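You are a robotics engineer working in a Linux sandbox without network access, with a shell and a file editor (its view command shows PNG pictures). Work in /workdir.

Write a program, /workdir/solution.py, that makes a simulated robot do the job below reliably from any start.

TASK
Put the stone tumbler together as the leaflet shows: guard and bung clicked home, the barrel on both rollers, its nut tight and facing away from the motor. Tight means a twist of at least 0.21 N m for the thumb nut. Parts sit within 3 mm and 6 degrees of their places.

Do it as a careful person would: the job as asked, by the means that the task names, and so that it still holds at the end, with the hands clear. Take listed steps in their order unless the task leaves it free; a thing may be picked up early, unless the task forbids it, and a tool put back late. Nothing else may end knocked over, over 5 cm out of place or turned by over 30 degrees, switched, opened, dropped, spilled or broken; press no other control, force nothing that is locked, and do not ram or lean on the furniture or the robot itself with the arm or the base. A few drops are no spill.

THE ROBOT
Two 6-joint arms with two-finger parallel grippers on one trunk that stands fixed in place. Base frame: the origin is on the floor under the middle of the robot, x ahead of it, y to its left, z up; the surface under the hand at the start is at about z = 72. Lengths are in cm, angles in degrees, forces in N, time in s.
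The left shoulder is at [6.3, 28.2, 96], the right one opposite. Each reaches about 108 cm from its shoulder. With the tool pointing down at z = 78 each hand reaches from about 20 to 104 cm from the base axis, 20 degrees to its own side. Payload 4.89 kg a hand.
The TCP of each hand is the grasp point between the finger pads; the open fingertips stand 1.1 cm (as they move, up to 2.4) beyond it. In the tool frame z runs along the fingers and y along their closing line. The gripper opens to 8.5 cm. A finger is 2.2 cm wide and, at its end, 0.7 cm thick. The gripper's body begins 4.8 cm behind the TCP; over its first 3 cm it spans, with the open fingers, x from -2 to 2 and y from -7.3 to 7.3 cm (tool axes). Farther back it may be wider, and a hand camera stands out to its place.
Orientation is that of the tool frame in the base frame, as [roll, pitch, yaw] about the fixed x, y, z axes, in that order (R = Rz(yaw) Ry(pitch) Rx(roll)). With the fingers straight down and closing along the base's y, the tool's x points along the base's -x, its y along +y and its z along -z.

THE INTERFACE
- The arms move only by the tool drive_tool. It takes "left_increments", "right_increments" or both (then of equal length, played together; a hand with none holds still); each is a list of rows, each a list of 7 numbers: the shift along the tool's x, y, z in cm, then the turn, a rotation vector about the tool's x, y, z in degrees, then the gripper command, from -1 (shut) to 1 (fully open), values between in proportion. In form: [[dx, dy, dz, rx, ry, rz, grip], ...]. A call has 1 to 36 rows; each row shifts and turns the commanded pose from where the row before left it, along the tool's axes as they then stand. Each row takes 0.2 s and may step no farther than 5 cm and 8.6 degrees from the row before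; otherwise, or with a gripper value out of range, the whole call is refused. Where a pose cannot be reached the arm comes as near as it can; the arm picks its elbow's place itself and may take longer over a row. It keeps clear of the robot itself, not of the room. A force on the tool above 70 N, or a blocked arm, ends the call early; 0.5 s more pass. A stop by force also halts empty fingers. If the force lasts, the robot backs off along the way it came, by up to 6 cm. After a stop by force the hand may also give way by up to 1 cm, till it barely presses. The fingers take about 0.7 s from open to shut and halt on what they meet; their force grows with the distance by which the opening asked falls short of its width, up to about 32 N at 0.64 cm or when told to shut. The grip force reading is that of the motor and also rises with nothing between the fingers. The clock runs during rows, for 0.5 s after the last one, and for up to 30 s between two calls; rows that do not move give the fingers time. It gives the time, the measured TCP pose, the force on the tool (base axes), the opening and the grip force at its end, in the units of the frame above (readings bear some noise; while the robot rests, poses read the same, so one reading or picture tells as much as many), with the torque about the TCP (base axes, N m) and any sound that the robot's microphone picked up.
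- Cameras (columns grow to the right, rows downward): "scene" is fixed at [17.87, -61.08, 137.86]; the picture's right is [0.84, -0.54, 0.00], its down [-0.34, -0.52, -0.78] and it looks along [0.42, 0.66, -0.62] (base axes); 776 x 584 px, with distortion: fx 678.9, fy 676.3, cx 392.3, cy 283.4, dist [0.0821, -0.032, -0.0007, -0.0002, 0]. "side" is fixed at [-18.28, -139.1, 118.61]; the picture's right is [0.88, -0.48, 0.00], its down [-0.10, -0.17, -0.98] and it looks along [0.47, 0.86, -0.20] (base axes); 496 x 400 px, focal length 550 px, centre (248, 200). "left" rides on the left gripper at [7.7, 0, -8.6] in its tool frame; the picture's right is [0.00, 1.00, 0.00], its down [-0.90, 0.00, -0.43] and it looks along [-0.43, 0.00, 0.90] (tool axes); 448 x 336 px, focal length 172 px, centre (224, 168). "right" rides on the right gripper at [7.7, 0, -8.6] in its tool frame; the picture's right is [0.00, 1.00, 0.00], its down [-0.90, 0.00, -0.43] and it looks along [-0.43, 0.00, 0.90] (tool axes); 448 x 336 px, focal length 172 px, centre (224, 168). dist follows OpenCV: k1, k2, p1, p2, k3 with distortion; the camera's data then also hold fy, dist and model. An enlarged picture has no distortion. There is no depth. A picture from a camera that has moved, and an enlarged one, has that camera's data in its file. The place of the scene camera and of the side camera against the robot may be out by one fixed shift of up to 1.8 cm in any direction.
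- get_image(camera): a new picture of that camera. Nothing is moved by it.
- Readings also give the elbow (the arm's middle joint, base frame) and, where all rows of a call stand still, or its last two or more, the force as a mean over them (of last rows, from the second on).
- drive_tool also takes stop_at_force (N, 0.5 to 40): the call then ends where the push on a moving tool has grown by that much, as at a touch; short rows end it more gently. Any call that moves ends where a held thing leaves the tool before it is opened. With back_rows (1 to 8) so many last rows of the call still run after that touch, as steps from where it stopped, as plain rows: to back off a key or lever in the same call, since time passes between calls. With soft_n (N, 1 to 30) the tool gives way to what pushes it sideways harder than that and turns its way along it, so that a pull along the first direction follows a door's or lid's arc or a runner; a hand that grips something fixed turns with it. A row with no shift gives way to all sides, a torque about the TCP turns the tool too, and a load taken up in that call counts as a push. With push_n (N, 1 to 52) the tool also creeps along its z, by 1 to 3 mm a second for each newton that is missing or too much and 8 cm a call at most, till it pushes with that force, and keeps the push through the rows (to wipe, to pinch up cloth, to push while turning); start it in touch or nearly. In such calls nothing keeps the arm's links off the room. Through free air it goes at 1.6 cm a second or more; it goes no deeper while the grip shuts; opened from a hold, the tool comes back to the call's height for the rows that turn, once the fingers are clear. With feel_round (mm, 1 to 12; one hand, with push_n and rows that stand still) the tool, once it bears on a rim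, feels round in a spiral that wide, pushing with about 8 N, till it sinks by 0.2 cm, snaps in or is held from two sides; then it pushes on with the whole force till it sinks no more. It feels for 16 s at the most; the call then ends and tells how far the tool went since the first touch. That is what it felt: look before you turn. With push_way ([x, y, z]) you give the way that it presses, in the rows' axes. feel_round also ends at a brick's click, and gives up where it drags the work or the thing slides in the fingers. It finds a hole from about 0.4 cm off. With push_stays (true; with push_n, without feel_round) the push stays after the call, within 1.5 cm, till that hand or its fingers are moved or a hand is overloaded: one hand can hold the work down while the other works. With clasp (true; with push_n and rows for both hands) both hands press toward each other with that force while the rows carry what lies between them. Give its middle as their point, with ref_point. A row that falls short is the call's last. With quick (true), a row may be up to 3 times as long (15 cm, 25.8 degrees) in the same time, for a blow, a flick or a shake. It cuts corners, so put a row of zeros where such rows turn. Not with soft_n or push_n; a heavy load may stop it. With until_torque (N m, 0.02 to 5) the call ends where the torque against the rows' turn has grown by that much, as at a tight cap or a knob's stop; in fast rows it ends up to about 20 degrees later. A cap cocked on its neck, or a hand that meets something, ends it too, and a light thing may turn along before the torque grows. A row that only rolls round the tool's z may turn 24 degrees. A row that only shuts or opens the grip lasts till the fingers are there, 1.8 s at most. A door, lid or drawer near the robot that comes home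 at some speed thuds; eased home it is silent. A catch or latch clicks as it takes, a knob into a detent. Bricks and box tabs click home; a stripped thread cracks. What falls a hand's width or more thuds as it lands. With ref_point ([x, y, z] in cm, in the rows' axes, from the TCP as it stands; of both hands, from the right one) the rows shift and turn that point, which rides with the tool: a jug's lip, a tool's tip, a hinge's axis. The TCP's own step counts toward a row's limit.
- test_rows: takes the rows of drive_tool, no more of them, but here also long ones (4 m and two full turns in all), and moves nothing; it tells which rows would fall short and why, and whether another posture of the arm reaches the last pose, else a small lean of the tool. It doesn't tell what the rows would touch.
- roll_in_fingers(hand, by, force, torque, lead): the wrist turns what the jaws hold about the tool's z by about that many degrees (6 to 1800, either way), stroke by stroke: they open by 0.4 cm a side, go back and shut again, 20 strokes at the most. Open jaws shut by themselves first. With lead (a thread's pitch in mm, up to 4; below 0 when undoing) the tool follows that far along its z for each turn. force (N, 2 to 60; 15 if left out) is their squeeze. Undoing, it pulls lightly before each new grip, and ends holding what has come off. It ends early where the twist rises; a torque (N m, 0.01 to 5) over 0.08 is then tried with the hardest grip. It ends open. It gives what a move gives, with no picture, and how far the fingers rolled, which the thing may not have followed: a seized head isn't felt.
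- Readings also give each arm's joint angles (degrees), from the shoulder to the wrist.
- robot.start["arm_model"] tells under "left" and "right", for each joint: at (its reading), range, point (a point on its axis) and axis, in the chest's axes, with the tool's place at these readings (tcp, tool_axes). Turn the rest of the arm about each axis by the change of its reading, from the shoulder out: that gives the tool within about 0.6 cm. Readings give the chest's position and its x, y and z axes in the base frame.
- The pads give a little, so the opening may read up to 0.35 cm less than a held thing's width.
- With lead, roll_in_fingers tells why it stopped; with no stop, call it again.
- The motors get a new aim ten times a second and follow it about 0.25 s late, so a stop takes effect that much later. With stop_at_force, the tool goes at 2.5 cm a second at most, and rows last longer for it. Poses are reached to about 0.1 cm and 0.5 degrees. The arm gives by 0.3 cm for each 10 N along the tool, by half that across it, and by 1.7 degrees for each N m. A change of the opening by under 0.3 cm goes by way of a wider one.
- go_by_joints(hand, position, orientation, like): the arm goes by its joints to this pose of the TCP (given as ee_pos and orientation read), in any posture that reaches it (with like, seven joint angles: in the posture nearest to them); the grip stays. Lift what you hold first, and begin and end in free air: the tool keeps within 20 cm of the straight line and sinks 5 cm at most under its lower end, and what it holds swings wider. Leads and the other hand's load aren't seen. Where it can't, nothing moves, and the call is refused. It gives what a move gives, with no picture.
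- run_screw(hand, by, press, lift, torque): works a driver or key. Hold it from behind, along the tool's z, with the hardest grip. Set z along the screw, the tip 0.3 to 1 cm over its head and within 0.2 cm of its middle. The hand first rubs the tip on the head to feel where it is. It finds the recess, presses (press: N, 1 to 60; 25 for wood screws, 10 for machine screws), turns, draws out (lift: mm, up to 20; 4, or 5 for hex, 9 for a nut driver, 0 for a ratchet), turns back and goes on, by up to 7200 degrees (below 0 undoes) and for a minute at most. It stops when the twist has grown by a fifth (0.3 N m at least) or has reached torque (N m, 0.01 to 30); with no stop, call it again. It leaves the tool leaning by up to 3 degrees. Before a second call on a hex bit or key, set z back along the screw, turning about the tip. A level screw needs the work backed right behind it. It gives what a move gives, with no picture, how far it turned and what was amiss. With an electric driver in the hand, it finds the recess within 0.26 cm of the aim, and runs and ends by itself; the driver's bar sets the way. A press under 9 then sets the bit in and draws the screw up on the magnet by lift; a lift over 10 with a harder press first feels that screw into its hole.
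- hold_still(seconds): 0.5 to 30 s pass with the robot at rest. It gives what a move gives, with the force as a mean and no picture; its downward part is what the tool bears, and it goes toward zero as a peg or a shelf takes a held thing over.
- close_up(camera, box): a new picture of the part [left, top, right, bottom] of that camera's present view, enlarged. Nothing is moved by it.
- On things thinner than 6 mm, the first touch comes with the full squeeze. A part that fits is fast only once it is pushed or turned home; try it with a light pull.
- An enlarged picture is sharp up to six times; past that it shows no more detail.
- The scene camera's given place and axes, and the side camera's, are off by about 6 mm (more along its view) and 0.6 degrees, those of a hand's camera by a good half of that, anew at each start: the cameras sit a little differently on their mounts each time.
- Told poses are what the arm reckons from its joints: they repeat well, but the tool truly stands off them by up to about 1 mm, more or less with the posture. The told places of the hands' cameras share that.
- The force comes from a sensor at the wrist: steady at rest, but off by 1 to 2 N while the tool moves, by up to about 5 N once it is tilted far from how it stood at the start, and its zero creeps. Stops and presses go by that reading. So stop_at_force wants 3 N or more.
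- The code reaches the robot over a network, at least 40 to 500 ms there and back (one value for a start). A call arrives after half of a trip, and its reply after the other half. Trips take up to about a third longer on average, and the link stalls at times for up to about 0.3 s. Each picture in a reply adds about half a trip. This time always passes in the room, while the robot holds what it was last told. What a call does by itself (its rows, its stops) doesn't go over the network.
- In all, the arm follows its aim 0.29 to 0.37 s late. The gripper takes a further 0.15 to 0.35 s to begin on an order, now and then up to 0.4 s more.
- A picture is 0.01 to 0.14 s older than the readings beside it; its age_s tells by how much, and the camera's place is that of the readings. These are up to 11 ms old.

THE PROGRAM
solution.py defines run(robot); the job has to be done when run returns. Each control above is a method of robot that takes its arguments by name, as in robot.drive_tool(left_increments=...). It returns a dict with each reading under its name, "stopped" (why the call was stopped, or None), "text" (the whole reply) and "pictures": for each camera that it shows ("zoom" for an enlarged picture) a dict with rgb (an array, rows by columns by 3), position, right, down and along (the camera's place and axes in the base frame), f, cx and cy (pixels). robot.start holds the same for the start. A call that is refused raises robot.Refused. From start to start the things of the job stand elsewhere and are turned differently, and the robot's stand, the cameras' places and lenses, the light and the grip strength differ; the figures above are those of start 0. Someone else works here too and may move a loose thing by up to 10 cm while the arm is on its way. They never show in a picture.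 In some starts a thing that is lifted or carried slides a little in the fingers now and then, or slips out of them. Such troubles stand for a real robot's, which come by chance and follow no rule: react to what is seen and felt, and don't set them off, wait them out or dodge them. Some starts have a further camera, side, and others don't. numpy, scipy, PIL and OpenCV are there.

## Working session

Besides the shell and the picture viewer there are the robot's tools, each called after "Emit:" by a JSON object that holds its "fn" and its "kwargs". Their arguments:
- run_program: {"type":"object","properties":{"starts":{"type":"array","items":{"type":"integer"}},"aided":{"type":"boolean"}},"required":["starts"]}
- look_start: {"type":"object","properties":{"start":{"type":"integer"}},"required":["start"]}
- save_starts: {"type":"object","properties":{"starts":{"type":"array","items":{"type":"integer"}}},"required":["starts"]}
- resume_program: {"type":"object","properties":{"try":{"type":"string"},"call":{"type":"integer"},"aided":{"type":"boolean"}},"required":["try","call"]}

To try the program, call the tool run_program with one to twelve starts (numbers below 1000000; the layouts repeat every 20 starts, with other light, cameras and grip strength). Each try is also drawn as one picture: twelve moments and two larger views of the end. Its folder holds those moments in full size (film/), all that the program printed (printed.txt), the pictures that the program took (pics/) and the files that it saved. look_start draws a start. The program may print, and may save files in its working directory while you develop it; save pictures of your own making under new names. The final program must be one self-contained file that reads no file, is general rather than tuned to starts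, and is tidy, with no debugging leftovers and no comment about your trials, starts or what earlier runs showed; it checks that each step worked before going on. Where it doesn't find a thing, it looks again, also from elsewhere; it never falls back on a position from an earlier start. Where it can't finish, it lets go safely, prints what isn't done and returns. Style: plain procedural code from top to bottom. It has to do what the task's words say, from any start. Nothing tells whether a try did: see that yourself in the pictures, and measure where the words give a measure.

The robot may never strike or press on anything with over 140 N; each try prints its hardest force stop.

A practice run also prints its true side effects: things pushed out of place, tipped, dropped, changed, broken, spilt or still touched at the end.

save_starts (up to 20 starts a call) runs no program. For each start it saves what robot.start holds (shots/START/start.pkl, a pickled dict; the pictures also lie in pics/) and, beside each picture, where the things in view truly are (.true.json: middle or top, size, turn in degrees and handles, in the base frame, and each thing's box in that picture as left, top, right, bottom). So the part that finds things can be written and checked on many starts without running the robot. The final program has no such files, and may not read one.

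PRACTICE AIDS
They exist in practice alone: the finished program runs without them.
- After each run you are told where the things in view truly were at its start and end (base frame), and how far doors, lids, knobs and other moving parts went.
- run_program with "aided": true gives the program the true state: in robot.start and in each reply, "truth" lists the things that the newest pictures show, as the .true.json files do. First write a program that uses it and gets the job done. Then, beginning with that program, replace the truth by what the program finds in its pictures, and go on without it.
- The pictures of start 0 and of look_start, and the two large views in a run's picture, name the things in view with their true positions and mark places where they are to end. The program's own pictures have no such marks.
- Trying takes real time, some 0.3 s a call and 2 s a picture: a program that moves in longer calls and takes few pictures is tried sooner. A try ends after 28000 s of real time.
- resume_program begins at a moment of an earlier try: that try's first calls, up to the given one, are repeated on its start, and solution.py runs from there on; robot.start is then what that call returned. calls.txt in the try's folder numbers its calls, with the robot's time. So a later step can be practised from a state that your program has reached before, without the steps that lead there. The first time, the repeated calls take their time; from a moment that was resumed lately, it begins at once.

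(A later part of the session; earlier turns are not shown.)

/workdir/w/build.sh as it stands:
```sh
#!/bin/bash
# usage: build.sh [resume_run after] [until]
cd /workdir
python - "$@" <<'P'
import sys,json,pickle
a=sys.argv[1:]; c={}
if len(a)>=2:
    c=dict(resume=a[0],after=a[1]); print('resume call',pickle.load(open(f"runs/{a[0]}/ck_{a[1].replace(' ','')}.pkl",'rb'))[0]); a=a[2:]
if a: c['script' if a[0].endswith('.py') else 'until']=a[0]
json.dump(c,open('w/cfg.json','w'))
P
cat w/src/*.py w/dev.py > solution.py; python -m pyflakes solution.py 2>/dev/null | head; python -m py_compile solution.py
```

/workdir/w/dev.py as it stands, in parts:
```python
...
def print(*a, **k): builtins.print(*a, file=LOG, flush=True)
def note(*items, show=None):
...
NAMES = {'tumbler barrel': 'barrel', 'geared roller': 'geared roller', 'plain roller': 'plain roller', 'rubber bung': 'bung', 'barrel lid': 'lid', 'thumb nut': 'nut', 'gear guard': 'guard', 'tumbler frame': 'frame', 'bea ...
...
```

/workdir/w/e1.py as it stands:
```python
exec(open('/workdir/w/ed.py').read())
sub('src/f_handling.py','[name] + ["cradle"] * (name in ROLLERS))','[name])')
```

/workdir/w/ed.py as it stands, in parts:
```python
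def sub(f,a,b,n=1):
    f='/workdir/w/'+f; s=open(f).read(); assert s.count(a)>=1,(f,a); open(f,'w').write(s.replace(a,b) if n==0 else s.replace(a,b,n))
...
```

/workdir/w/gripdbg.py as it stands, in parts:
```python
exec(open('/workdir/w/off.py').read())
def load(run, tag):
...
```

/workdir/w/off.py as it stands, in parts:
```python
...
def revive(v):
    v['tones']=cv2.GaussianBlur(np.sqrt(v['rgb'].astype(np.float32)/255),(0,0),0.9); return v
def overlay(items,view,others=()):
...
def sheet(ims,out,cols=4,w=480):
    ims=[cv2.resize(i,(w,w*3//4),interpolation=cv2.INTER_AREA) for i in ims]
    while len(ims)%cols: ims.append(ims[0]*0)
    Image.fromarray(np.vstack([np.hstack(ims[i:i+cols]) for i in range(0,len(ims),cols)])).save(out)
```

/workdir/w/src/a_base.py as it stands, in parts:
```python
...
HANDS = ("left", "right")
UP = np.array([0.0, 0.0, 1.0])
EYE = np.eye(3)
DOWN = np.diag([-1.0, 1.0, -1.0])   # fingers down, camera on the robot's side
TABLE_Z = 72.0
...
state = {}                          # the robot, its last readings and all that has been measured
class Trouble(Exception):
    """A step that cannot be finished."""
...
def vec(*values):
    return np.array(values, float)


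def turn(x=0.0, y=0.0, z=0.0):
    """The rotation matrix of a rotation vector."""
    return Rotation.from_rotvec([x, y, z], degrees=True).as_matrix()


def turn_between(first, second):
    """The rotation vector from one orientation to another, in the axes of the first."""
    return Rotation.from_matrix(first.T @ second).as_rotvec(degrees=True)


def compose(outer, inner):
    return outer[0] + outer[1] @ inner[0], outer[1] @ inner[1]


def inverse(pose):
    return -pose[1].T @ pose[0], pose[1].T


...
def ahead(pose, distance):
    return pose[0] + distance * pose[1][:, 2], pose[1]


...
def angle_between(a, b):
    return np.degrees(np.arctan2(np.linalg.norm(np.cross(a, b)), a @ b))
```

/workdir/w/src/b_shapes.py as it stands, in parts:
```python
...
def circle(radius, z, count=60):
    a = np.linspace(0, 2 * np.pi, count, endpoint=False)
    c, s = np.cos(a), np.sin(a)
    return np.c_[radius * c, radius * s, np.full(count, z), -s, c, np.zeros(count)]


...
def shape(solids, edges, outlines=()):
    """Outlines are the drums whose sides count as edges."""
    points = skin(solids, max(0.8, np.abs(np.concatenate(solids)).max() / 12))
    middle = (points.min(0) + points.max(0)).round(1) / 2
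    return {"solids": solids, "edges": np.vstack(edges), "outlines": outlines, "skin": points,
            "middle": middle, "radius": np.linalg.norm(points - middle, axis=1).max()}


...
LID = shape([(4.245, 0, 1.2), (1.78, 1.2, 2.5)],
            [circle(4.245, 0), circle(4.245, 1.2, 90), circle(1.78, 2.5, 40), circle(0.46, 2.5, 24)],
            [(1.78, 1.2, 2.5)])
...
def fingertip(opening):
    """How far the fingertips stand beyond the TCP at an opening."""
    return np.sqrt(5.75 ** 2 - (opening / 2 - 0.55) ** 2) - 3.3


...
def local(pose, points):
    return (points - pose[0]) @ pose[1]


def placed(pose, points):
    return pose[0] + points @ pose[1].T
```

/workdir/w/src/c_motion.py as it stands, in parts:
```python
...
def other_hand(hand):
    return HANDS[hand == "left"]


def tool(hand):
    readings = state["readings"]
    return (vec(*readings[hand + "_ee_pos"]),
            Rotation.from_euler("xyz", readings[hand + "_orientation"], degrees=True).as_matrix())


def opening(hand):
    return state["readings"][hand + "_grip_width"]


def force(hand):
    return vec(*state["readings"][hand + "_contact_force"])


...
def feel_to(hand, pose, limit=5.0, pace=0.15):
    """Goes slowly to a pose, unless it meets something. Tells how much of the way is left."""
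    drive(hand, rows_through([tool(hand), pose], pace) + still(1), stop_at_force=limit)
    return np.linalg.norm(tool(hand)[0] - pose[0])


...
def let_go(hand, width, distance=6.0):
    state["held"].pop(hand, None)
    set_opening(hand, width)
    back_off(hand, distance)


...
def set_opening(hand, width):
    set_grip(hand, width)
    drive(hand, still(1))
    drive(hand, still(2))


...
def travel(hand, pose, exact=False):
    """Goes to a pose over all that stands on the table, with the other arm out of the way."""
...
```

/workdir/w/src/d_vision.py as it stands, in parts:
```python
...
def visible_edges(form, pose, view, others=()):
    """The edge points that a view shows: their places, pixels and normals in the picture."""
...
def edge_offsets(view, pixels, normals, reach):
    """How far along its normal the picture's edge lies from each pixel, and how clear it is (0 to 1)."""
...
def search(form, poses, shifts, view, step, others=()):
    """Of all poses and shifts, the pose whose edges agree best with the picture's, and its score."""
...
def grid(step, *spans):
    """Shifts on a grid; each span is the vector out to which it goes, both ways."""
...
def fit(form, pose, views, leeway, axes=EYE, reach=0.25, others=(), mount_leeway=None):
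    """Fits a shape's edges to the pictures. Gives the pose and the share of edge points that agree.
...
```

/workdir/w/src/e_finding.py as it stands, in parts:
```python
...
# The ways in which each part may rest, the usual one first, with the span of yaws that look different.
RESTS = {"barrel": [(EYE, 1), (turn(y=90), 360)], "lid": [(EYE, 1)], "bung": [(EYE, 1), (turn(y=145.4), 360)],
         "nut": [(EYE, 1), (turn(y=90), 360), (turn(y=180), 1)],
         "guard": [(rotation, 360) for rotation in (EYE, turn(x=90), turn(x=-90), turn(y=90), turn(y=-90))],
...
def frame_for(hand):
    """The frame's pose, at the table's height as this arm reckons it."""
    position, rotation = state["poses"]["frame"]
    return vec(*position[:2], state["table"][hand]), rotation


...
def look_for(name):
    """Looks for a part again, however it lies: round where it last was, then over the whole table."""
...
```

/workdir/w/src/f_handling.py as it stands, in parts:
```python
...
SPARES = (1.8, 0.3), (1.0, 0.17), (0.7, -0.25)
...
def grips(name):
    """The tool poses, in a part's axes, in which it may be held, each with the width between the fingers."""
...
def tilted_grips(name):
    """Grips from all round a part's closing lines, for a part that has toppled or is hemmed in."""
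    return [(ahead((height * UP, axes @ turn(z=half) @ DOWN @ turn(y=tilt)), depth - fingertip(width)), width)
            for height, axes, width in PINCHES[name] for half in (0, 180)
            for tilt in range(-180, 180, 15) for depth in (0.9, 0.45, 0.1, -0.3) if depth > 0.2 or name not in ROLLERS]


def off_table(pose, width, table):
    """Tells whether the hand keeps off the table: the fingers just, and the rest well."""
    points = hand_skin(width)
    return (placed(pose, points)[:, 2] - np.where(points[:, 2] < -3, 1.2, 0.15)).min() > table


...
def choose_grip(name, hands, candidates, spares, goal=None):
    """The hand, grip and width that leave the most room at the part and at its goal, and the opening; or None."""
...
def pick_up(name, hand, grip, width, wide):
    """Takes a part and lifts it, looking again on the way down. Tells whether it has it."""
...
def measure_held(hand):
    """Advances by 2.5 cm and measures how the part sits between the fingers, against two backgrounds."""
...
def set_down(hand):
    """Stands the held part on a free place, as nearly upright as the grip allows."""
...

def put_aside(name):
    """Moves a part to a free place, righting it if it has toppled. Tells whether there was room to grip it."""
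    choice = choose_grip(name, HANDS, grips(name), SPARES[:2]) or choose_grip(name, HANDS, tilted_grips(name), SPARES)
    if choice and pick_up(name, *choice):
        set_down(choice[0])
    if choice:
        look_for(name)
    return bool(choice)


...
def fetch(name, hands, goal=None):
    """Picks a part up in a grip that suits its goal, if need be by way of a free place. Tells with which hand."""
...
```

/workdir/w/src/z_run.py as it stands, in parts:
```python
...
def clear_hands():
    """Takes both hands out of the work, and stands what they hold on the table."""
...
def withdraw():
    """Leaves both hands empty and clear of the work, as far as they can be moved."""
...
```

View /workdir/runs/037_start78/film.png

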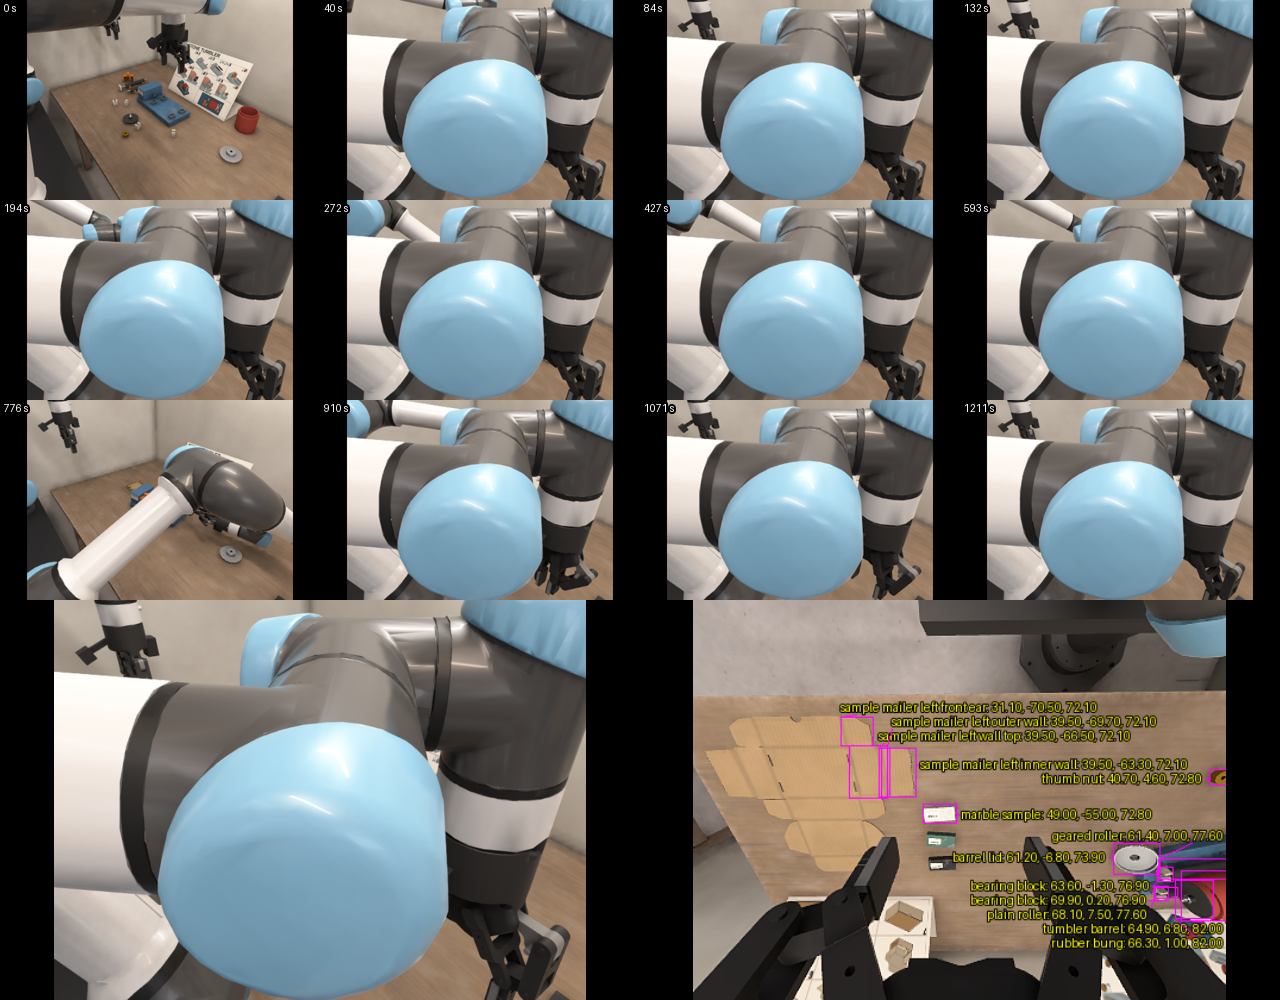

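```bash
cd /workdir; ls runs/037_start78 runs/037_start78/film; ls runs/037_start78/pics | wc -l; ls runs/037_start78/pics | tail -30; grep -n -i "left the\|slip" runs/037_start{78,79,80,84}/calls.txt; head -5 runs/037_start78/calls.txt; du -sh runs; df -h /workdir
```

```text
runs/037_start78:
calls.txt
film
film.png
pics
printed.txt
solution.py

runs/037_start78/film:
00_0s.png
01_40s.png
02_84s.png
03_132s.png
04_194s.png
05_272s.png
06_427s.png
07_593s.png
08_776s.png
09_910s.png
10_1071s.png
11_1211s.png
338
712_zoom.json
712_zoom.png
714_zoom.json
714_zoom.png
716_zoom.json
716_zoom.png
718_zoom.json
718_zoom.png
720_zoom.json
720_zoom.png
722_zoom.json
722_zoom.png
725_zoom.json
725_zoom.png
726_zoom.json
726_zoom.png
729_zoom.json
729_zoom.png
733_zoom.json
733_zoom.png
734_zoom.json
734_zoom.png
737_zoom.json
737_zoom.png
740_zoom.json
740_zoom.png
741_zoom.json
741_zoom.png
746_zoom.json
746_zoom.png
1 3.3 s drive_tool
2 6.6 s drive_tool
3 6.6 s close_up
4 9.6 s drive_tool
5 9.6 s close_up
4.7G	runs
Filesystem      Size  Used Avail Use% Mounted on
/dev/vda        252G  6.1G   76G   8% /
```

```bash
cd /workdir; python - <<'P'
import cv2,glob,numpy as np
fs=sorted(glob.glob('runs/037_start78/pics/*.png'))
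fs=[f for f in fs if int(f.split('/')[-1][:3])>=555]
print([f.split('/')[-1][:3] for f in fs])
fs=fs[:20]
ims=[]
for f in fs:
    im=cv2.resize(cv2.imread(f),(320,240)); cv2.putText(im,f.split('/')[-1][:3],(3,15),0,.5,(0,255,255),1); ims.append(im)
cv2.imwrite('w/m1.png',np.vstack([np.hstack(ims[i:i+4]) for i in range(0,20,4)]))
P
sed -n 520,560p runs/037_start78/calls.txt | tr '\n' ';'
```

```text
['562', '566', '570', '571', '575', '578', '580', '582', '585', '587', '589', '591', '593', '595', '598', '599', '602', '607', '608', '611', '617', '620', '622', '624', '627', '629', '631', '633', '636', '638', '641', '642', '645', '649', '650', '653', '659', '662', '664', '666', '670', '672', '674', '676', '678', '680', '683', '684', '687', '691', '692', '695', '701', '705', '707', '709', '712', '714', '716', '718', '720', '722', '725', '726', '729', '733', '734', '737', '740', '741', '746']
520 906.3 s close_up;521 906.4 s test_rows;522 910.3 s drive_tool;523 910.4 s close_up;524 917.1 s drive_tool;525 920.2 s drive_tool;526 920.4 s close_up;527 923.1 s drive_tool;528 923.2 s close_up;529 925.9 s drive_tool;530 926.0 s close_up;531 929.9 s drive_tool;532 933.8 s drive_tool;533 933.9 s close_up;534 936.8 s drive_tool;535 936.8 s close_up;536 939.6 s drive_tool;537 939.6 s close_up;538 943.1 s drive_tool;539 943.2 s close_up;540 945.9 s drive_tool;541 946.0 s close_up;542 948.9 s drive_tool;543 949.0 s close_up;544 949.4 s test_rows;545 953.6 s drive_tool;546 953.7 s close_up;547 953.8 s close_up;548 953.9 s test_rows;549 957.9 s drive_tool;550 958.0 s close_up;551 964.7 s drive_tool;552 964.8 s test_rows;553 967.7 s drive_tool;554 967.7 s close_up;555 967.9 s close_up;556 967.9 s test_rows;557 971.8 s drive_tool;558 971.9 s close_up;559 973.5 s drive_tool;560 974.6 s drive_tool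;
```

View /workdir/w/m1.png

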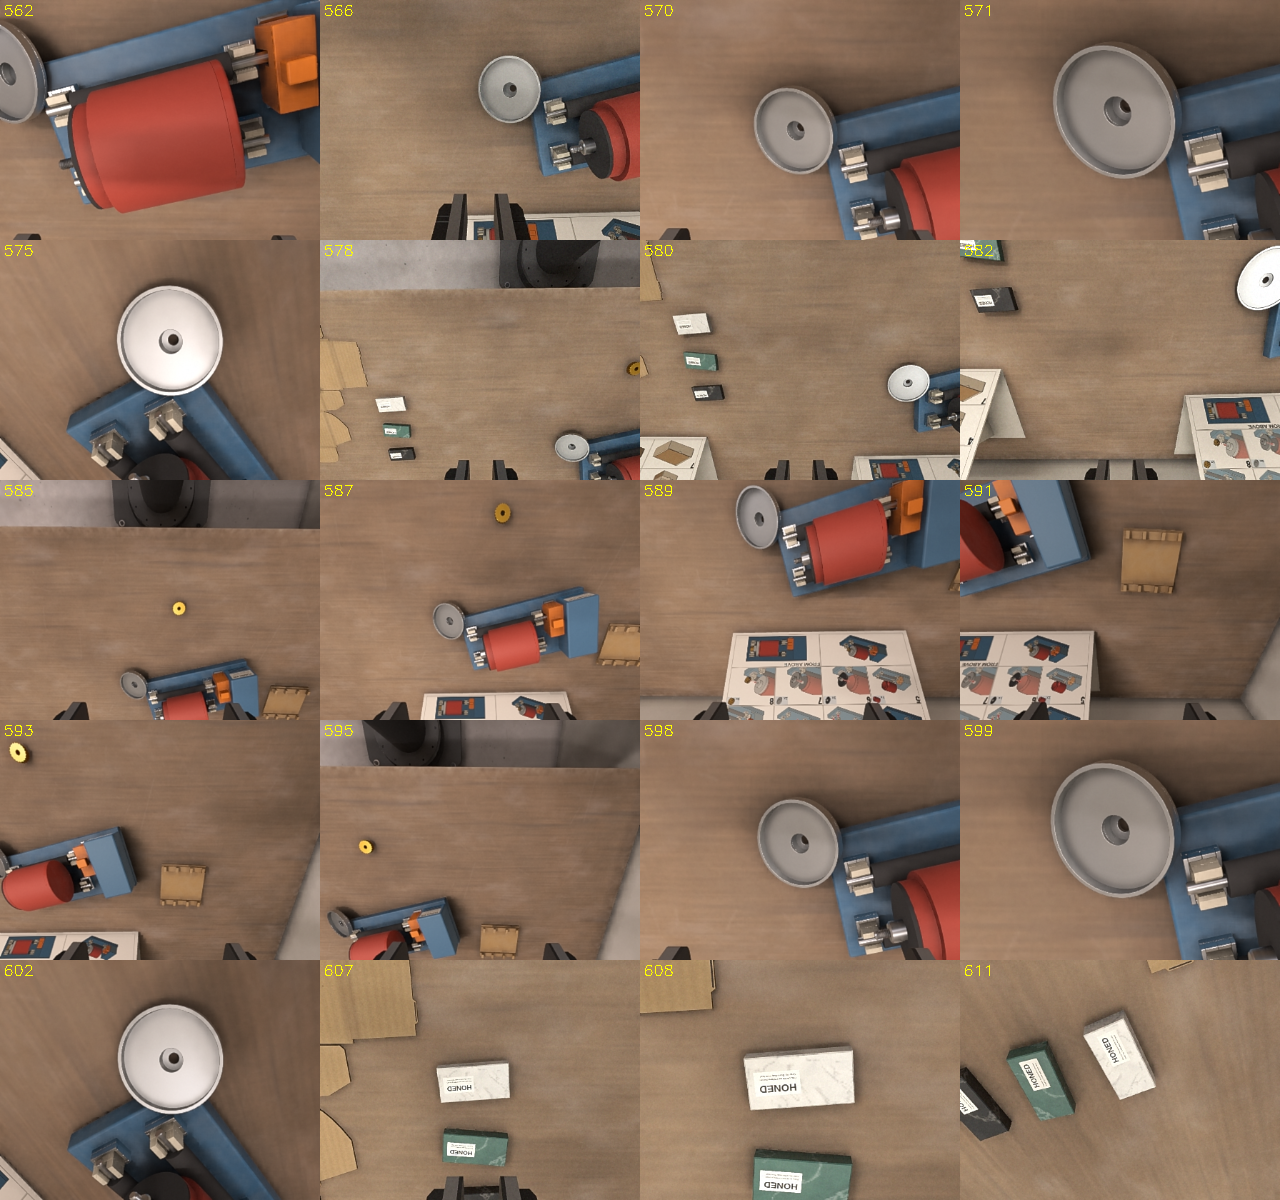

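```bash
cd /workdir; sed -n 470,520p runs/037_start78/calls.txt | tr '\n' ';'; echo; for s in 78 79 80 84; do ls runs/037_start$s/pics | grep png | tr '\n' ' ' | sed 's/_zoom.png//g' | tail -c 330; echo; done; grep -h "slipped\|left the tool" runs/0[12]*/log.txt runs/03[0-6]*/log.txt | grep -v DROP | cut -c1-160 | head -60
```

```text
470 808.0 s drive_tool;471 809.2 s drive_tool;472 813.2 s drive_tool;473 815.1 s drive_tool;474 816.4 s drive_tool;475 817.5 s drive_tool;476 820.1 s drive_tool;477 820.2 s close_up;478 821.8 s drive_tool;479 822.9 s drive_tool;480 825.3 s drive_tool;481 830.2 s drive_tool;482 833.3 s drive_tool;483 837.8 s drive_tool;484 837.9 s test_rows;485 839.2 s drive_tool;486 840.3 s drive_tool;487 843.1 s drive_tool;488 843.3 s close_up;489 845.3 s drive_tool;490 845.3 s close_up;491 847.3 s drive_tool;492 848.4 s drive_tool;493 849.6 s drive_tool;494 852.9 s drive_tool;495 854.2 s drive_tool;496 855.5 s drive_tool;497 856.8 s drive_tool;498 858.1 s drive_tool;499 860.2 s drive_tool;500 861.3 s drive_tool;501 863.4 s drive_tool;502 867.4 s drive_tool;503 870.9 s drive_tool;504 872.2 s drive_tool;505 873.3 s drive_tool;506 874.9 s drive_tool;507 878.8 s drive_tool;508 883.7 s drive_tool;509 883.8 s test_rows;510 887.9 s drive_tool;511 887.9 s close_up;512 892.6 s drive_tool;513 892.7 s test_rows;514 897.2 s drive_tool;515 897.3 s close_up;516 901.6 s drive_tool;517 901.7 s test_rows;518 906.2 s drive_tool;519 906.2 s close_up;520 906.3 s close_up;
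4 460 469 471 480 482 510 512 513 527 538 540 562 566 570 571 575 578 580 582 585 587 589 591 593 595 598 599 602 607 608 611 617 620 622 624 627 629 631 633 636 638 641 642 645 649 650 653 659 662 664 666 670 672 674 676 678 680 683 684 687 691 692 695 701 705 707 709 712 714 716 718 720 722 725 726 729 733 734 737 740 741 746 
5 108 112 117 122 125 130 133 140 142 157 159 160 176 181 184 198 200 201 217 222 224 239 241 242 256 261 263 277 280 281 295 300 302 316 318 319 332 337 339 353 355 356 366 371 373 387 389 390 410 424 430 432 451 453 460 469 471 479 481 510 512 513 526 538 540 559 563 566 567 570 575 577 605 607 620 631 633 661 663 788 795 797 
2 107 110 114 119 125 128 132 135 141 143 158 160 161 175 181 183 199 201 202 217 223 225 239 241 242 256 261 264 278 280 281 295 301 303 317 319 320 333 338 340 354 356 357 369 374 376 390 392 393 412 426 432 434 453 455 462 470 472 481 483 507 511 515 516 519 526 528 556 558 559 572 584 586 614 616 627 639 641 669 671 788 790 
3 108 111 116 120 124 128 131 137 139 154 156 158 172 178 180 195 197 198 212 218 220 234 236 237 251 257 259 273 275 276 290 296 298 312 314 315 328 333 335 349 351 352 365 370 372 386 388 389 402 416 422 424 443 445 451 461 463 471 473 500 502 503 516 528 530 548 553 556 557 560 565 567 595 597 611 622 624 652 654 770 777 779 
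[450]   drive_tool: stopped in row 6 (left hand): the held thing left the tool; the commanded pose is now the  []
<run_path>.Trouble: the left arm was stopped: stopped in row 6 (left hand): the held thing left the tool; the commanded pose is now the measured one
[505]   drive_tool: stopped in row 14 (right hand): the held thing left the tool; the commanded pose is now th ['heard: thud']
[505] TROUBLE the lid slipped out of the fingers
[351]   drive_tool: stopped in row 16 (right hand): the held thing left the tool; the commanded pose is now th ['heard: thud']
[351] TROUBLE the barrel slipped out of the fingers
    raise Trouble(f"the {name} slipped out of the fingers")
<run_path>.Trouble: the barrel slipped out of the fingers
[546]   drive_tool: stopped in row 11 (left hand): the held thing left the tool; the commanded pose is now the []
[553]   drive_tool: stopped in row 3 (left hand): the held thing left the tool; the commanded pose is now the  []
[595]   drive_tool: stopped in row 1 (left hand): the held thing left the tool; the commanded pose is now the  []
[551]   drive_tool: stopped in row 3 (left hand): the held thing left the tool; the commanded pose is now the  []
[554]   drive_tool: stopped in row 3 (right hand): the held thing left the tool; the commanded pose is now the []
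[562]   drive_tool: stopped in row 5 (left hand): the held thing left the tool; the commanded pose is now the  []
[1886]   drive_tool: stopped in row 6 (left hand): the held thing left the tool; the commanded pose is now the  []
[467]   drive_tool: stopped in row 9 (right hand): the held thing left the tool; the commanded pose is now the []
[467] TROUBLE the lid slipped out of the fingers
    raise Trouble(f"the {name} slipped out of the fingers")
<run_path>.Trouble: the lid slipped out of the fingers
[618]   drive_tool: stopped in row 2 (left hand): the held thing left the tool; the commanded pose is now the  []
[418]   drive_tool: stopped in row 17 (right hand): the held thing left the tool; the commanded pose is now th []
While fitting the bung: the bung slipped out of the fingers.
[364]   drive_tool: stopped in row 15 (right hand): the held thing left the tool; the commanded pose is now th []
While fitting the barrel: the barrel slipped out of the fingers.
[176]   drive_tool: stopped in row 27 (left hand): the held thing left the tool; the commanded pose is now the []
While fitting the block 1: the block 1 slipped out of the fingers.
[304]   drive_tool: stopped in row 20 (left hand): the held thing left the tool; the commanded pose is now the []
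While fitting the block 4: the guard slipped out of the fingers.
```

```bash
cd /workdir; grep -c . runs/026_start48/log.txt; for d in runs/019* runs/026* runs/027* runs/028* runs/030* runs/031* runs/036*; do echo "$d: $(grep -h 'While fitting' $d/log.txt 2>/dev/null | grep -v dropped | cut -c15-70 | tr '\n' ';')"; done; cat w/off.py; cat w/right.py
```

```text
222
runs/019_start40: 
runs/019_start41: 
runs/019_start42: 
runs/019_start43: 
runs/019_start44: 
runs/019_start45: 
runs/019_start46: 
runs/019_start47: 
runs/019_start48: 
runs/019_start49: 
runs/019_start50: 
runs/019_start51: 
runs/026_start48: 
runs/026_start49: 
runs/026_start50: the plain roller: the left arm cannot reach [25.5 44.8 9;the plain roller: the left arm cannot reach [25.9 44.4 9;the plain roller: the left arm cannot reach [25.9 44.8 9;the plain roller: the left arm cannot reach [25.9 44.8 9;the plain roller: the left arm cannot reach [25.9 44.8 9;
runs/026_start51: the barrel: the barrel does not lie in its place.;the barrel: the barrel is not to be seen.;the barrel: the barrel is not to be seen.;the barrel: the barrel is not to be seen.;the barrel: the barrel is not to be seen.;
runs/026_start52: 
runs/026_start53: 
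runs/026_start54: 
runs/026_start55: 
runs/026_start56: the bung: the bung slipped out of the fingers.;
runs/026_start57: 
runs/026_start58: 
runs/026_start59: the barrel: the barrel slipped out of the fingers.;
runs/027_start50: 
runs/028_start60: the block 1: the left arm cannot reach [82.8  7.4 91.9].;the block 1: the left arm cannot reach [82.8  7.6 92.7].;the block 1: the left arm cannot reach [82.9  7.7 93.5].;the block 1: the left arm cannot reach [82.9  7.9 94.3].;
runs/028_start61: the block 1: the block 1 could not be picked up.;
runs/028_start62: the block 3: the block 3 is not to be seen.;the block 3: the block 3 is not to be seen.;the block 3: the block 3 is not to be seen.;
runs/028_start63: the block 1: the right arm cannot reach [24.  19.9 85.3];the block 1: the right arm cannot reach [21.5 18.4 89.9];the block 1: the right arm cannot reach [20.7 18.4 91.2];the block 1: the right arm cannot reach [20.7 18.4 91.2];
runs/028_start64: the block 1: the left arm cannot reach [26.  15.8 90. ].;the block 1: the left arm cannot reach [31.8 17.3 95.8].;
runs/028_start65: the block 1: the left arm cannot reach [ 42.6 -13.4  77.;the block 1: the left arm cannot reach [ 39.5 -16.5  90.;the block 1: the left arm cannot reach [ 39.6 -16.6  90.;the block 1: the left arm cannot reach [ 39.6 -16.6  90.;
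runs/030_start66: 
runs/030_start67: 
runs/030_start68: 
runs/030_start69: 
runs/031_start70: the block 1: the block 1 is not to be seen.;the block 1: the block 1 is not to be seen.;the block 1: the block 1 is not to be seen.;the block 1: the block 1 is not to be seen.;
runs/031_start71: the block 1: there is no free place for the geared rolle;the block 1: there is no free place for the geared rolle;the block 1: there is no free place for the geared rolle;the block 1: there is no free place for the geared rolle;
runs/031_start72: the block 1: the block 1 slipped out of the fingers.;the geared roller: the geared roller could not be picked;the geared roller: the geared roller could not be picked;the geared roller: the geared roller could not be picked;the geared roller: the geared roller could not be picked;
runs/031_start73: the plain roller: the plain roller could not be picked u;the plain roller: the plain roller could not be picked u;the plain roller: the plain roller could not be picked u;the plain roller: the plain roller could not be picked u;
runs/036_start74: 
runs/036_start75: 
runs/036_start76: the lid: the lid is not to be seen.;the lid: the lid is not to be seen.;the lid: the lid is not to be seen.;the lid: the lid is not to be seen.;
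runs/036_start77: the block 4: the guard slipped out of the fingers.;the guard: there is no room to grip the guard.;the guard: there is no room to grip the guard.;the guard: there is no room to grip the guard.;the guard: there is no room to grip the guard.;
import glob, pickle, sys
for _f in sorted(glob.glob('/workdir/w/src/*.py')): exec(compile(open(_f).read(),_f,'exec'))
from PIL import Image
np.set_printoptions(precision=3,suppress=True,linewidth=200)
def note(*a,**k): print(*a)
def revive(v):
    v['tones']=cv2.GaussianBlur(np.sqrt(v['rgb'].astype(np.float32)/255),(0,0),0.9); return v
def overlay(items,view,others=()):
    im=cv2.resize(view['rgb'],None,fx=1.5,fy=1.5,interpolation=cv2.INTER_CUBIC)
    for form,pose in items:
        pts,px,n=visible_edges(form,pose,view,others)
        if not len(px): continue
        off,cl=edge_offsets(view,px,n,4)
        for q,o,c in zip(px,off,cl):
            cv2.circle(im,tuple(np.round(((q+.5)*1.5-.5)*8).astype(int)),10,(0,255,0) if c>.3 and abs(o)<1.2 else (255,0,255),-1,cv2.LINE_AA,3)
    return im
def sheet(ims,out,cols=4,w=480):
    ims=[cv2.resize(i,(w,w*3//4),interpolation=cv2.INTER_AREA) for i in ims]
    while len(ims)%cols: ims.append(ims[0]*0)
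    Image.fromarray(np.vstack([np.hstack(ims[i:i+cols]) for i in range(0,len(ims),cols)])).save(out)
# dev: topple each part on purpose, then have the program find and right it
rng = np.random.default_rng(abs(int(state['poses']['frame'][0][0] * 100)))
def truth_of(name, near):
    T = [t for t in state['robot'].get_image(camera='scene')['truth'] if t['name'] in NAMES and name.startswith(NAMES[t['name']])]
    return [(t['centre'], t['tilt']) for t in sorted(T, key=lambda t: np.linalg.norm(t['centre'] - near))[:1]]
for name in CFG['parts']:
    t0, c0 = time.time(), state['robot'].count
    try:
        hand = fetch(name, HANDS)
        place = next(free_places(name, hand))
        tilt = rng.uniform(50, 65) if name not in ROLLERS else rng.uniform(0, 20)
        for yaw in rng.permutation(np.arange(-180, 180, 30)):
            about = dict(y=tilt) if name in ROLLERS + ['lid', 'bung', 'nut', 'barrel'] or rng.random() < .6 else dict(x=tilt)
            pose = place + (8 + FORMS[name]['radius'] * (name not in ROLLERS)) * UP, turn(z=yaw) @ DOWN @ turn(**about)
            if reaches(hand, pose) and off_table(pose, 4.0, 73) and clearance(placed(pose, hand_skin(4.0)), [name]) > 2 and can_go(hand, pose): break
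        travel(hand, pose)
        state['held'].pop(hand); set_opening(hand, opening(hand) + 1.5); drive(hand, still(8))
        print('TOPPLED', name, about, truth_of(name, place))
        for count in range(3):
            try:
                clear_hands(); look_for(name)
                hand = fetch(name, HANDS if name in BLOCKS + ROLLERS + ['guard'] else ['right'], place_of(name) if name in BLOCKS + ROLLERS + ['guard'] else None)
                print('RESULT', name, 'held again', truth_of(name, middle_of(name)), 'tool tilt', round(angle_between(tool(hand)[1][:, 2], -UP)), state['robot'].count - c0, round(time.time() - t0))
                set_down(hand); look_for(name)
                break
            except Trouble as e:
                print('RESULT', name, 'trouble', e)
    except Trouble as e:
        print('RESULT', name, 'setup trouble', e)
    withdraw()
```

```bash
cd /workdir; cat runs/037_start78/pics/571_zoom.json; cat > w/lidm.py <<'P'
exec(open('/workdir/w/off.py').read())
import json
state.update(mount_error={h:(np.zeros(3),EYE) for h in HANDS})
def load(n,run='037_start78'):
    j=json.load(open(f'/workdir/runs/{run}/pics/{n}_zoom.json')); rgb=np.array(Image.open(f'/workdir/runs/{run}/pics/{n}_zoom.png').convert('RGB'))
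    axes=Rotation.from_matrix(np.array([j['right'],j['down'],j['along']]).T).as_matrix()
    return revive(dict(hand='right',rgb=rgb,told=(vec(*j['position']),axes),f=j['f'],centre=vec(j['cx'],j['cy'])-.5,tool=(vec(0,0,300),DOWN),opening=8))
vs=[load(571),load(575)]
F=shape(LID['solids'],[circle(4.245,0,90),circle(3.95,0,91),circle(4.245,1.2,90)],[(1.78,1.2,2.5)])
best=None
for lean in grid(10,vec(30,0,0),vec(0,30,0)):
    R=turn(*lean)@turn(y=180); p=vec(61.2,-6.8,73.9)-R@vec(0,0,1.25)
    pose,_=search(F,[(p,R)],grid(.15,EYE[0],EYE[1]),vs[0],.15)
    pose,s=fit(F,pose,vs,[1,1,1,10,10,10],reach=.5); pose,s=fit(F,pose,vs,[1,1,1,10,10,10],mount_leeway=None)
    if best is None or s>best[0]: best=s,pose
s,pose=best; print(s,placed(pose,vec(0,0,1.25)),angle_between(pose[1][:,2],UP))
ims=[]
for v in vs:
    p,s=fit(F,pose,[v],[.5,.5,.5,3,3,3]); print(s)
    for r in (3.85,3.9,3.95,4.0,4.05):
        G=shape([(0.1,5,6)],[circle(r,0,90)]); pts,px,n=visible_edges(G,p,v); o,c=edge_offsets(v,px,n,2.5); print(r,np.mean(c*(abs(o)<1)).round(2),end='; ')
    print()
    G=shape([(0.1,5,6)],[circle(3.95,0.8,90),circle(.95,.8,30),circle(.95,1.9,30)])
    ims.append(overlay([(F,p),(G,p)],v))
sheet(ims,'/workdir/w/m1.png',2,672)
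P
python w/lidm.py
```

```text
{"position": [52.83, -6.18, 103.49], "right": [0.0012, 1.0, -0.0021], "down": [0.9027, -0.0003, 0.4301], "along": [0.4301, -0.0024, -0.9027], "f": 671.9, "cx": 239.6, "cy": 269.6, "age_s": 0.024}0.7344110854503464 [61.253 -6.962 73.526] 154.269821920896
0.954954954954955
3.85 0.06; 3.9 0.3; 3.95 0.99; 4.0 0.74; 4.05 0.19; 
0.5094339622641509
3.85 0.28; 3.9 0.43; 3.95 0.7; 4.0 0.57; 4.05 0.4; 
```

View /workdir/w/m1.png

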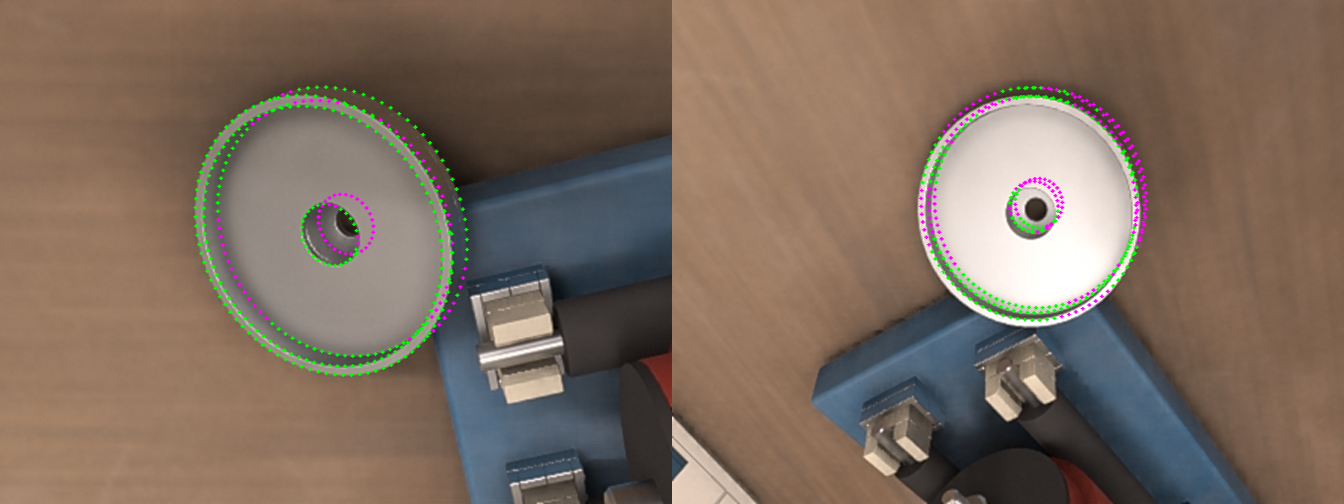

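```bash
cd /workdir/w; cat ed.py; python - <<'P'
exec(open('ed.py').read())
sub('src/b_shapes.py','[circle(4.245, 0), circle(4.245, 1.2, 90), circle(1.78, 2.5, 40), circle(0.46, 2.5, 24)]','[circle(4.245, 0), circle(3.95, 0), circle(4.245, 1.2, 90), circle(1.78, 2.5, 40), circle(0.46, 2.5, 24)]')
sub('src/e_finding.py' if 'RESTS = ' in open('src/e_finding.py').read() else 'src/d_vision.py','''"lid": [(EYE, 1)], "bung": [(EYE, 1), (turn(y=145.4), 360)],
         "nut": [(EYE, 1), (turn(y=90), 360), (turn(y=180), 1)],''','''"lid": [(EYE, 1), (turn(y=180), 1)],
         "bung": [(EYE, 1), (turn(y=145.4), 360)], "nut": [(EYE, 1), (turn(y=90), 360), (turn(y=180), 1)],''')
sub('src/f_handling.py','''def off_table(pose''','''def rim_grips():
    """Grips on the rim of a lid that lies hollow side up."""
    return [(compose((np.zeros(3), turn(z=yaw)), (vec(0, aside, 0.65 - fingertip(0.45)), EYE)), 0.45)
            for yaw in range(0, 360, 15) for aside in (-4.02, 4.02)]


def off_table(pose''')
sub('src/f_handling.py','''def put_aside(name):
    """Moves a part to a free place, righting it if it has toppled. Tells whether there was room to grip it."""
    choice = choose_grip(name, HANDS, grips(name), SPARES[:2]) or choose_grip(name, HANDS, tilted_grips(name), SPARES)
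    if choice and pick_up(name, *choice):
        set_down(choice[0])
''','''def hand_over(giver):
    """Passes a part that is held by its underside to the other hand, fingers facing fingers. Gives that hand."""
    name, taker = state["held"][giver][0], other_hand(giver)
    facing = {"left": turn(z=-45) @ turn(y=-90) @ DOWN, "right": turn(z=-45) @ turn(y=90) @ DOWN}
    travel(giver, (vec(45, -5, TABLE_Z + 32), facing[giver]))
    measure_held(giver)
    pose, width = min(((compose(state["poses"][name], grip), width) for grip, width in grips(name)),
                      key=lambda option: np.linalg.norm(turn_between(option[0][1], facing[taker])))
    state["parked"].add(giver)
    try:
        set_opening(taker, width + 2.5)
        travel(taker, ahead(pose, -10))
        if feel_to(taker, pose, 4.0, 0.4) < 0.5:
            set_opening(taker, 0)
    finally:
        state["parked"].discard(giver)
    note("handed", local(pose, tool(taker)[0]), opening(taker), force(taker))
    if abs(opening(taker) - width) > 0.4:
        let_go(taker, width + 2.5, 10)
        raise Trouble(f"the {taker} hand does not get hold of the {name}")
    state["held"][taker] = name, compose(inverse(tool(taker)), state["poses"][name])
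    let_go(giver, opening(giver) + 1.8, 10)
    return taker


def put_aside(name):
    """Moves a part to a free place, righting it if it has toppled. Tells whether there was room to grip it."""
    hollow_up = name == "lid" and state["poses"][name][1][2, 2] < -0.3
    choice = (choose_grip(name, HANDS, rim_grips() if hollow_up else grips(name), SPARES[:2])
              or choose_grip(name, HANDS, tilted_grips(name), SPARES))
    if choice and pick_up(name, *choice):
        set_down(hand_over(choice[0]) if choice[1][1][2, 2] > 0.99 and hollow_up else choice[0])
''')
P
cat > invert.py <<'P'
# dev: turn the lid on its back, then have the program find and right it
def truth_of(name, near):
    T = [t for t in state['robot'].get_image(camera='scene').get('truth', []) if t['name'] in NAMES and name.startswith(NAMES[t['name']])]
    return [(t['centre'], t['tilt']) for t in sorted(T, key=lambda t: np.linalg.norm(t['centre'] - near))[:1]]
name = 'lid'
for first in ('right', 'left'):
    try:
        hand = fetch(name, [first])
        real_grips = grips; grips = lambda name: [g for g in rim_grips()]
        try: hand = hand_over(hand)
        finally: grips = real_grips
        print('INVERTED in', hand, opening(hand), state['readings'][hand + '_finger_force'])
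        real_landing = landing
        landing = lambda name, in_hand, width: ((vec(0, 0, 2.5 - 0.65 + fingertip(.45)) , DOWN), 180)
        try: set_down(hand)
        finally: landing = real_landing
        clear_hands(); c0 = state['robot'].count
        look_for(name); print('FOUND', state['poses'][name][0], state['poses'][name][1][2, 2])
        hand = fetch(name, ['right'])
        print('RESULT', name, 'held again', round(angle_between(tool(hand)[1][:, 2], -UP)), state['robot'].count - c0)
        set_down(hand); look_for(name)
    except Trouble as e:
        print('RESULT', name, 'trouble', e)
    withdraw()
P
cd ..; w/build.sh /workdir/w/invert.py; cat w/cfg.json
```

```text
def sub(f,a,b,n=1):
    f='/workdir/w/'+f; s=open(f).read(); assert s.count(a)>=1,(f,a); open(f,'w').write(s.replace(a,b) if n==0 else s.replace(a,b,n))
def between(f,a,b,new):
    f='/workdir/w/'+f; s=open(f).read(); i=s.index(a); j=s.index(b,i) if b else len(s); open(f,'w').write(s[:i]+new+s[j:])
{"script": "/workdir/w/invert.py"}
```

Emit:
{"fn": "run_program", "kwargs": {"starts": [78,76], "aided": true}}

```text
start 78: the program ran to its end; ended at 700 s after 365 calls; force stops 0; side effects: none; picture: runs/038_start78/film.png
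truly, at the start (base frame, cm): bearing block middle [48.5, 30.3, 73.4], turned 67.0 degrees; bearing block middle [57.6, -8.6, 73.4], turned 134.0 degrees; bearing block middle [47.7, 5.6, 73.4], turned 103.0 degrees; bearing block middle [53.2, 26.2, 73.4], turned -51.0 degrees; geared roller middle [66.8, 41.1, 74.5], turned -92.0 degrees; plain roller middle [67.7, 34.7, 74.5], turned -92.0 degrees; tumbler barrel middle [87.4, -24.8, 77.0], turned -135.0 degrees; barrel lid middle [68.2, -31.3, 73.2], turned -16.0 degrees; gear guard middle [67.8, 48.9, 75.3], turned 54.0 degrees; rubber bung middle [48.3, 13.3, 73.7], turned -105.0 degrees; thumb nut middle [40.7, 4.6, 72.8], turned 39.0 degrees; roller cradle middle [67.8, 38.0, 73.2], turned -92.0 degrees; tumbler frame middle [66.5, 11.3, 76.7], turned -90.0 degrees
truly, at the end (base frame, cm): bearing block middle [48.5, 30.3, 73.4], turned 67.0 degrees; bearing block middle [57.6, -8.6, 73.4], turned 134.0 degrees; bearing block middle [47.7, 5.6, 73.4], turned 103.0 degrees; bearing block middle [53.2, 26.2, 73.4], turned -51.0 degrees; geared roller middle [66.8, 41.1, 74.5], turned -92.0 degrees; plain roller middle [67.7, 34.7, 74.5], turned -92.0 degrees; tumbler barrel middle [87.4, -24.8, 77.0], turned -135.0 degrees; barrel lid middle [43.4, -11.1, 73.2], turned -54.0 degrees; gear guard middle [67.8, 48.9, 75.3], turned 54.0 degrees; rubber bung middle [48.3, 13.3, 73.7], turned -105.0 degrees; thumb nut middle [40.7, 4.6, 72.8], turned 39.0 degrees; marble sample middle [49.0, -55.0, 72.8], turned -86.0 degrees; sample mailer left inner wall middle [39.5, -63.3, 72.1], turned to 0.0 degrees (shut 90.0, open 0.0); sample mailer left wall top middle [39.5, -66.5, 72.1], turned to 0.0 degrees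 (shut 90.0, open 0.0); sample mailer left outer wall middle [39.5, -69.7, 72.1], turned to -0.0 degrees (shut 90.0, open 0.0); sample mailer left front ear middle [31.1, -70.5, 72.1], turned to -0.0 degrees (shut 90.0, open 0.0)
truly, parts that move: sample mailer left inner wall turns from 90 (shut) to 0 (open) degrees: 0 at the start, 0 to 0 on the way, 0 at the end; sample mailer left wall top turns from 90 (shut) to 0 (open) degrees: 0 at the start, 0 to 0 on the way, 0 at the end; sample mailer left outer wall turns from 90 (shut) to 0 (open) degrees: -0 at the start, -0 to -0 on the way, -0 at the end; sample mailer left front ear turns from 90 (shut) to 0 (open) degrees: -0 at the start, -0 to -0 on the way, -0 at the end
NOT DONE 365 calls 530 s

start 76: the program ran to its end; ended at 817 s after 416 calls; force stops 0; side effects: none; picture: runs/038_start76/film.png
truly, at the start (base frame, cm): bearing block middle [53.6, 16.3, 73.4], turned -49.0 degrees; bearing block middle [60.8, -27.3, 73.4], turned -179.0 degrees; bearing block middle [52.6, 7.7, 73.4], turned -179.0 degrees; bearing block middle [55.5, 11.9, 73.4], turned 149.0 degrees; geared roller middle [62.9, 32.9, 74.5], turned -79.0 degrees; plain roller middle [65.1, 26.9, 74.5], turned -79.0 degrees; tumbler barrel middle [69.6, -24.8, 77.0], turned 5.0 degrees; barrel lid middle [62.5, -44.8, 73.2], turned -119.0 degrees; gear guard middle [77.4, 8.9, 75.3], turned -5.0 degrees; rubber bung middle [44.1, 0.6, 73.7], turned -26.0 degrees; thumb nut middle [37.8, -26.0, 72.8], turned 164.0 degrees; roller cradle middle [64.5, 30.1, 73.2], turned -79.0 degrees; tumbler frame middle [66.5, 1.3, 76.7], turned -90.0 degrees
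truly, at the end (base frame, cm): bearing block middle [53.6, 16.3, 73.4], turned -49.0 degrees; bearing block middle [60.8, -27.3, 73.4], turned -179.0 degrees; bearing block middle [52.6, 7.7, 73.4], turned -179.0 degrees; bearing block middle [55.5, 11.9, 73.4], turned 149.0 degrees; geared roller middle [62.9, 32.9, 74.5], turned -79.0 degrees; plain roller middle [65.1, 26.9, 74.5], turned -79.0 degrees; tumbler barrel middle [69.6, -24.8, 77.0], turned 5.0 degrees; barrel lid middle [38.0, 16.0, 73.2], turned 152.0 degrees; gear guard middle [77.4, 8.9, 75.3], turned -5.0 degrees; rubber bung middle [44.1, 0.6, 73.7], turned -26.0 degrees; thumb nut middle [37.8, -26.0, 72.8], turned 164.0 degrees; marble sample middle [49.0, -65.0, 72.8], turned -86.0 degrees; sample mailer left inner wall middle [39.5, -73.3, 72.1], turned to 0.0 degrees (shut 90.0, open 0.0); marble sample middle [56.5, -65.0, 72.8], turned -95.0 degrees; sample mailer left wall top middle [39.5, -76.5, 72.1], turned to 0.0 degrees (shut 90.0, open 0.0)
truly, parts that move: sample mailer left inner wall turns from 90 (shut) to 0 (open) degrees: 0 at the start, 0 to 0 on the way, 0 at the end; sample mailer left wall top turns from 90 (shut) to 0 (open) degrees: 0 at the start, 0 to 0 on the way, 0 at the end; sample mailer left lid wing turns from 90 (shut) to 0 (open) degrees: 0 at the start, 0 to 0 on the way, 0 at the end
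NOT DONE 416 calls 597 s
```

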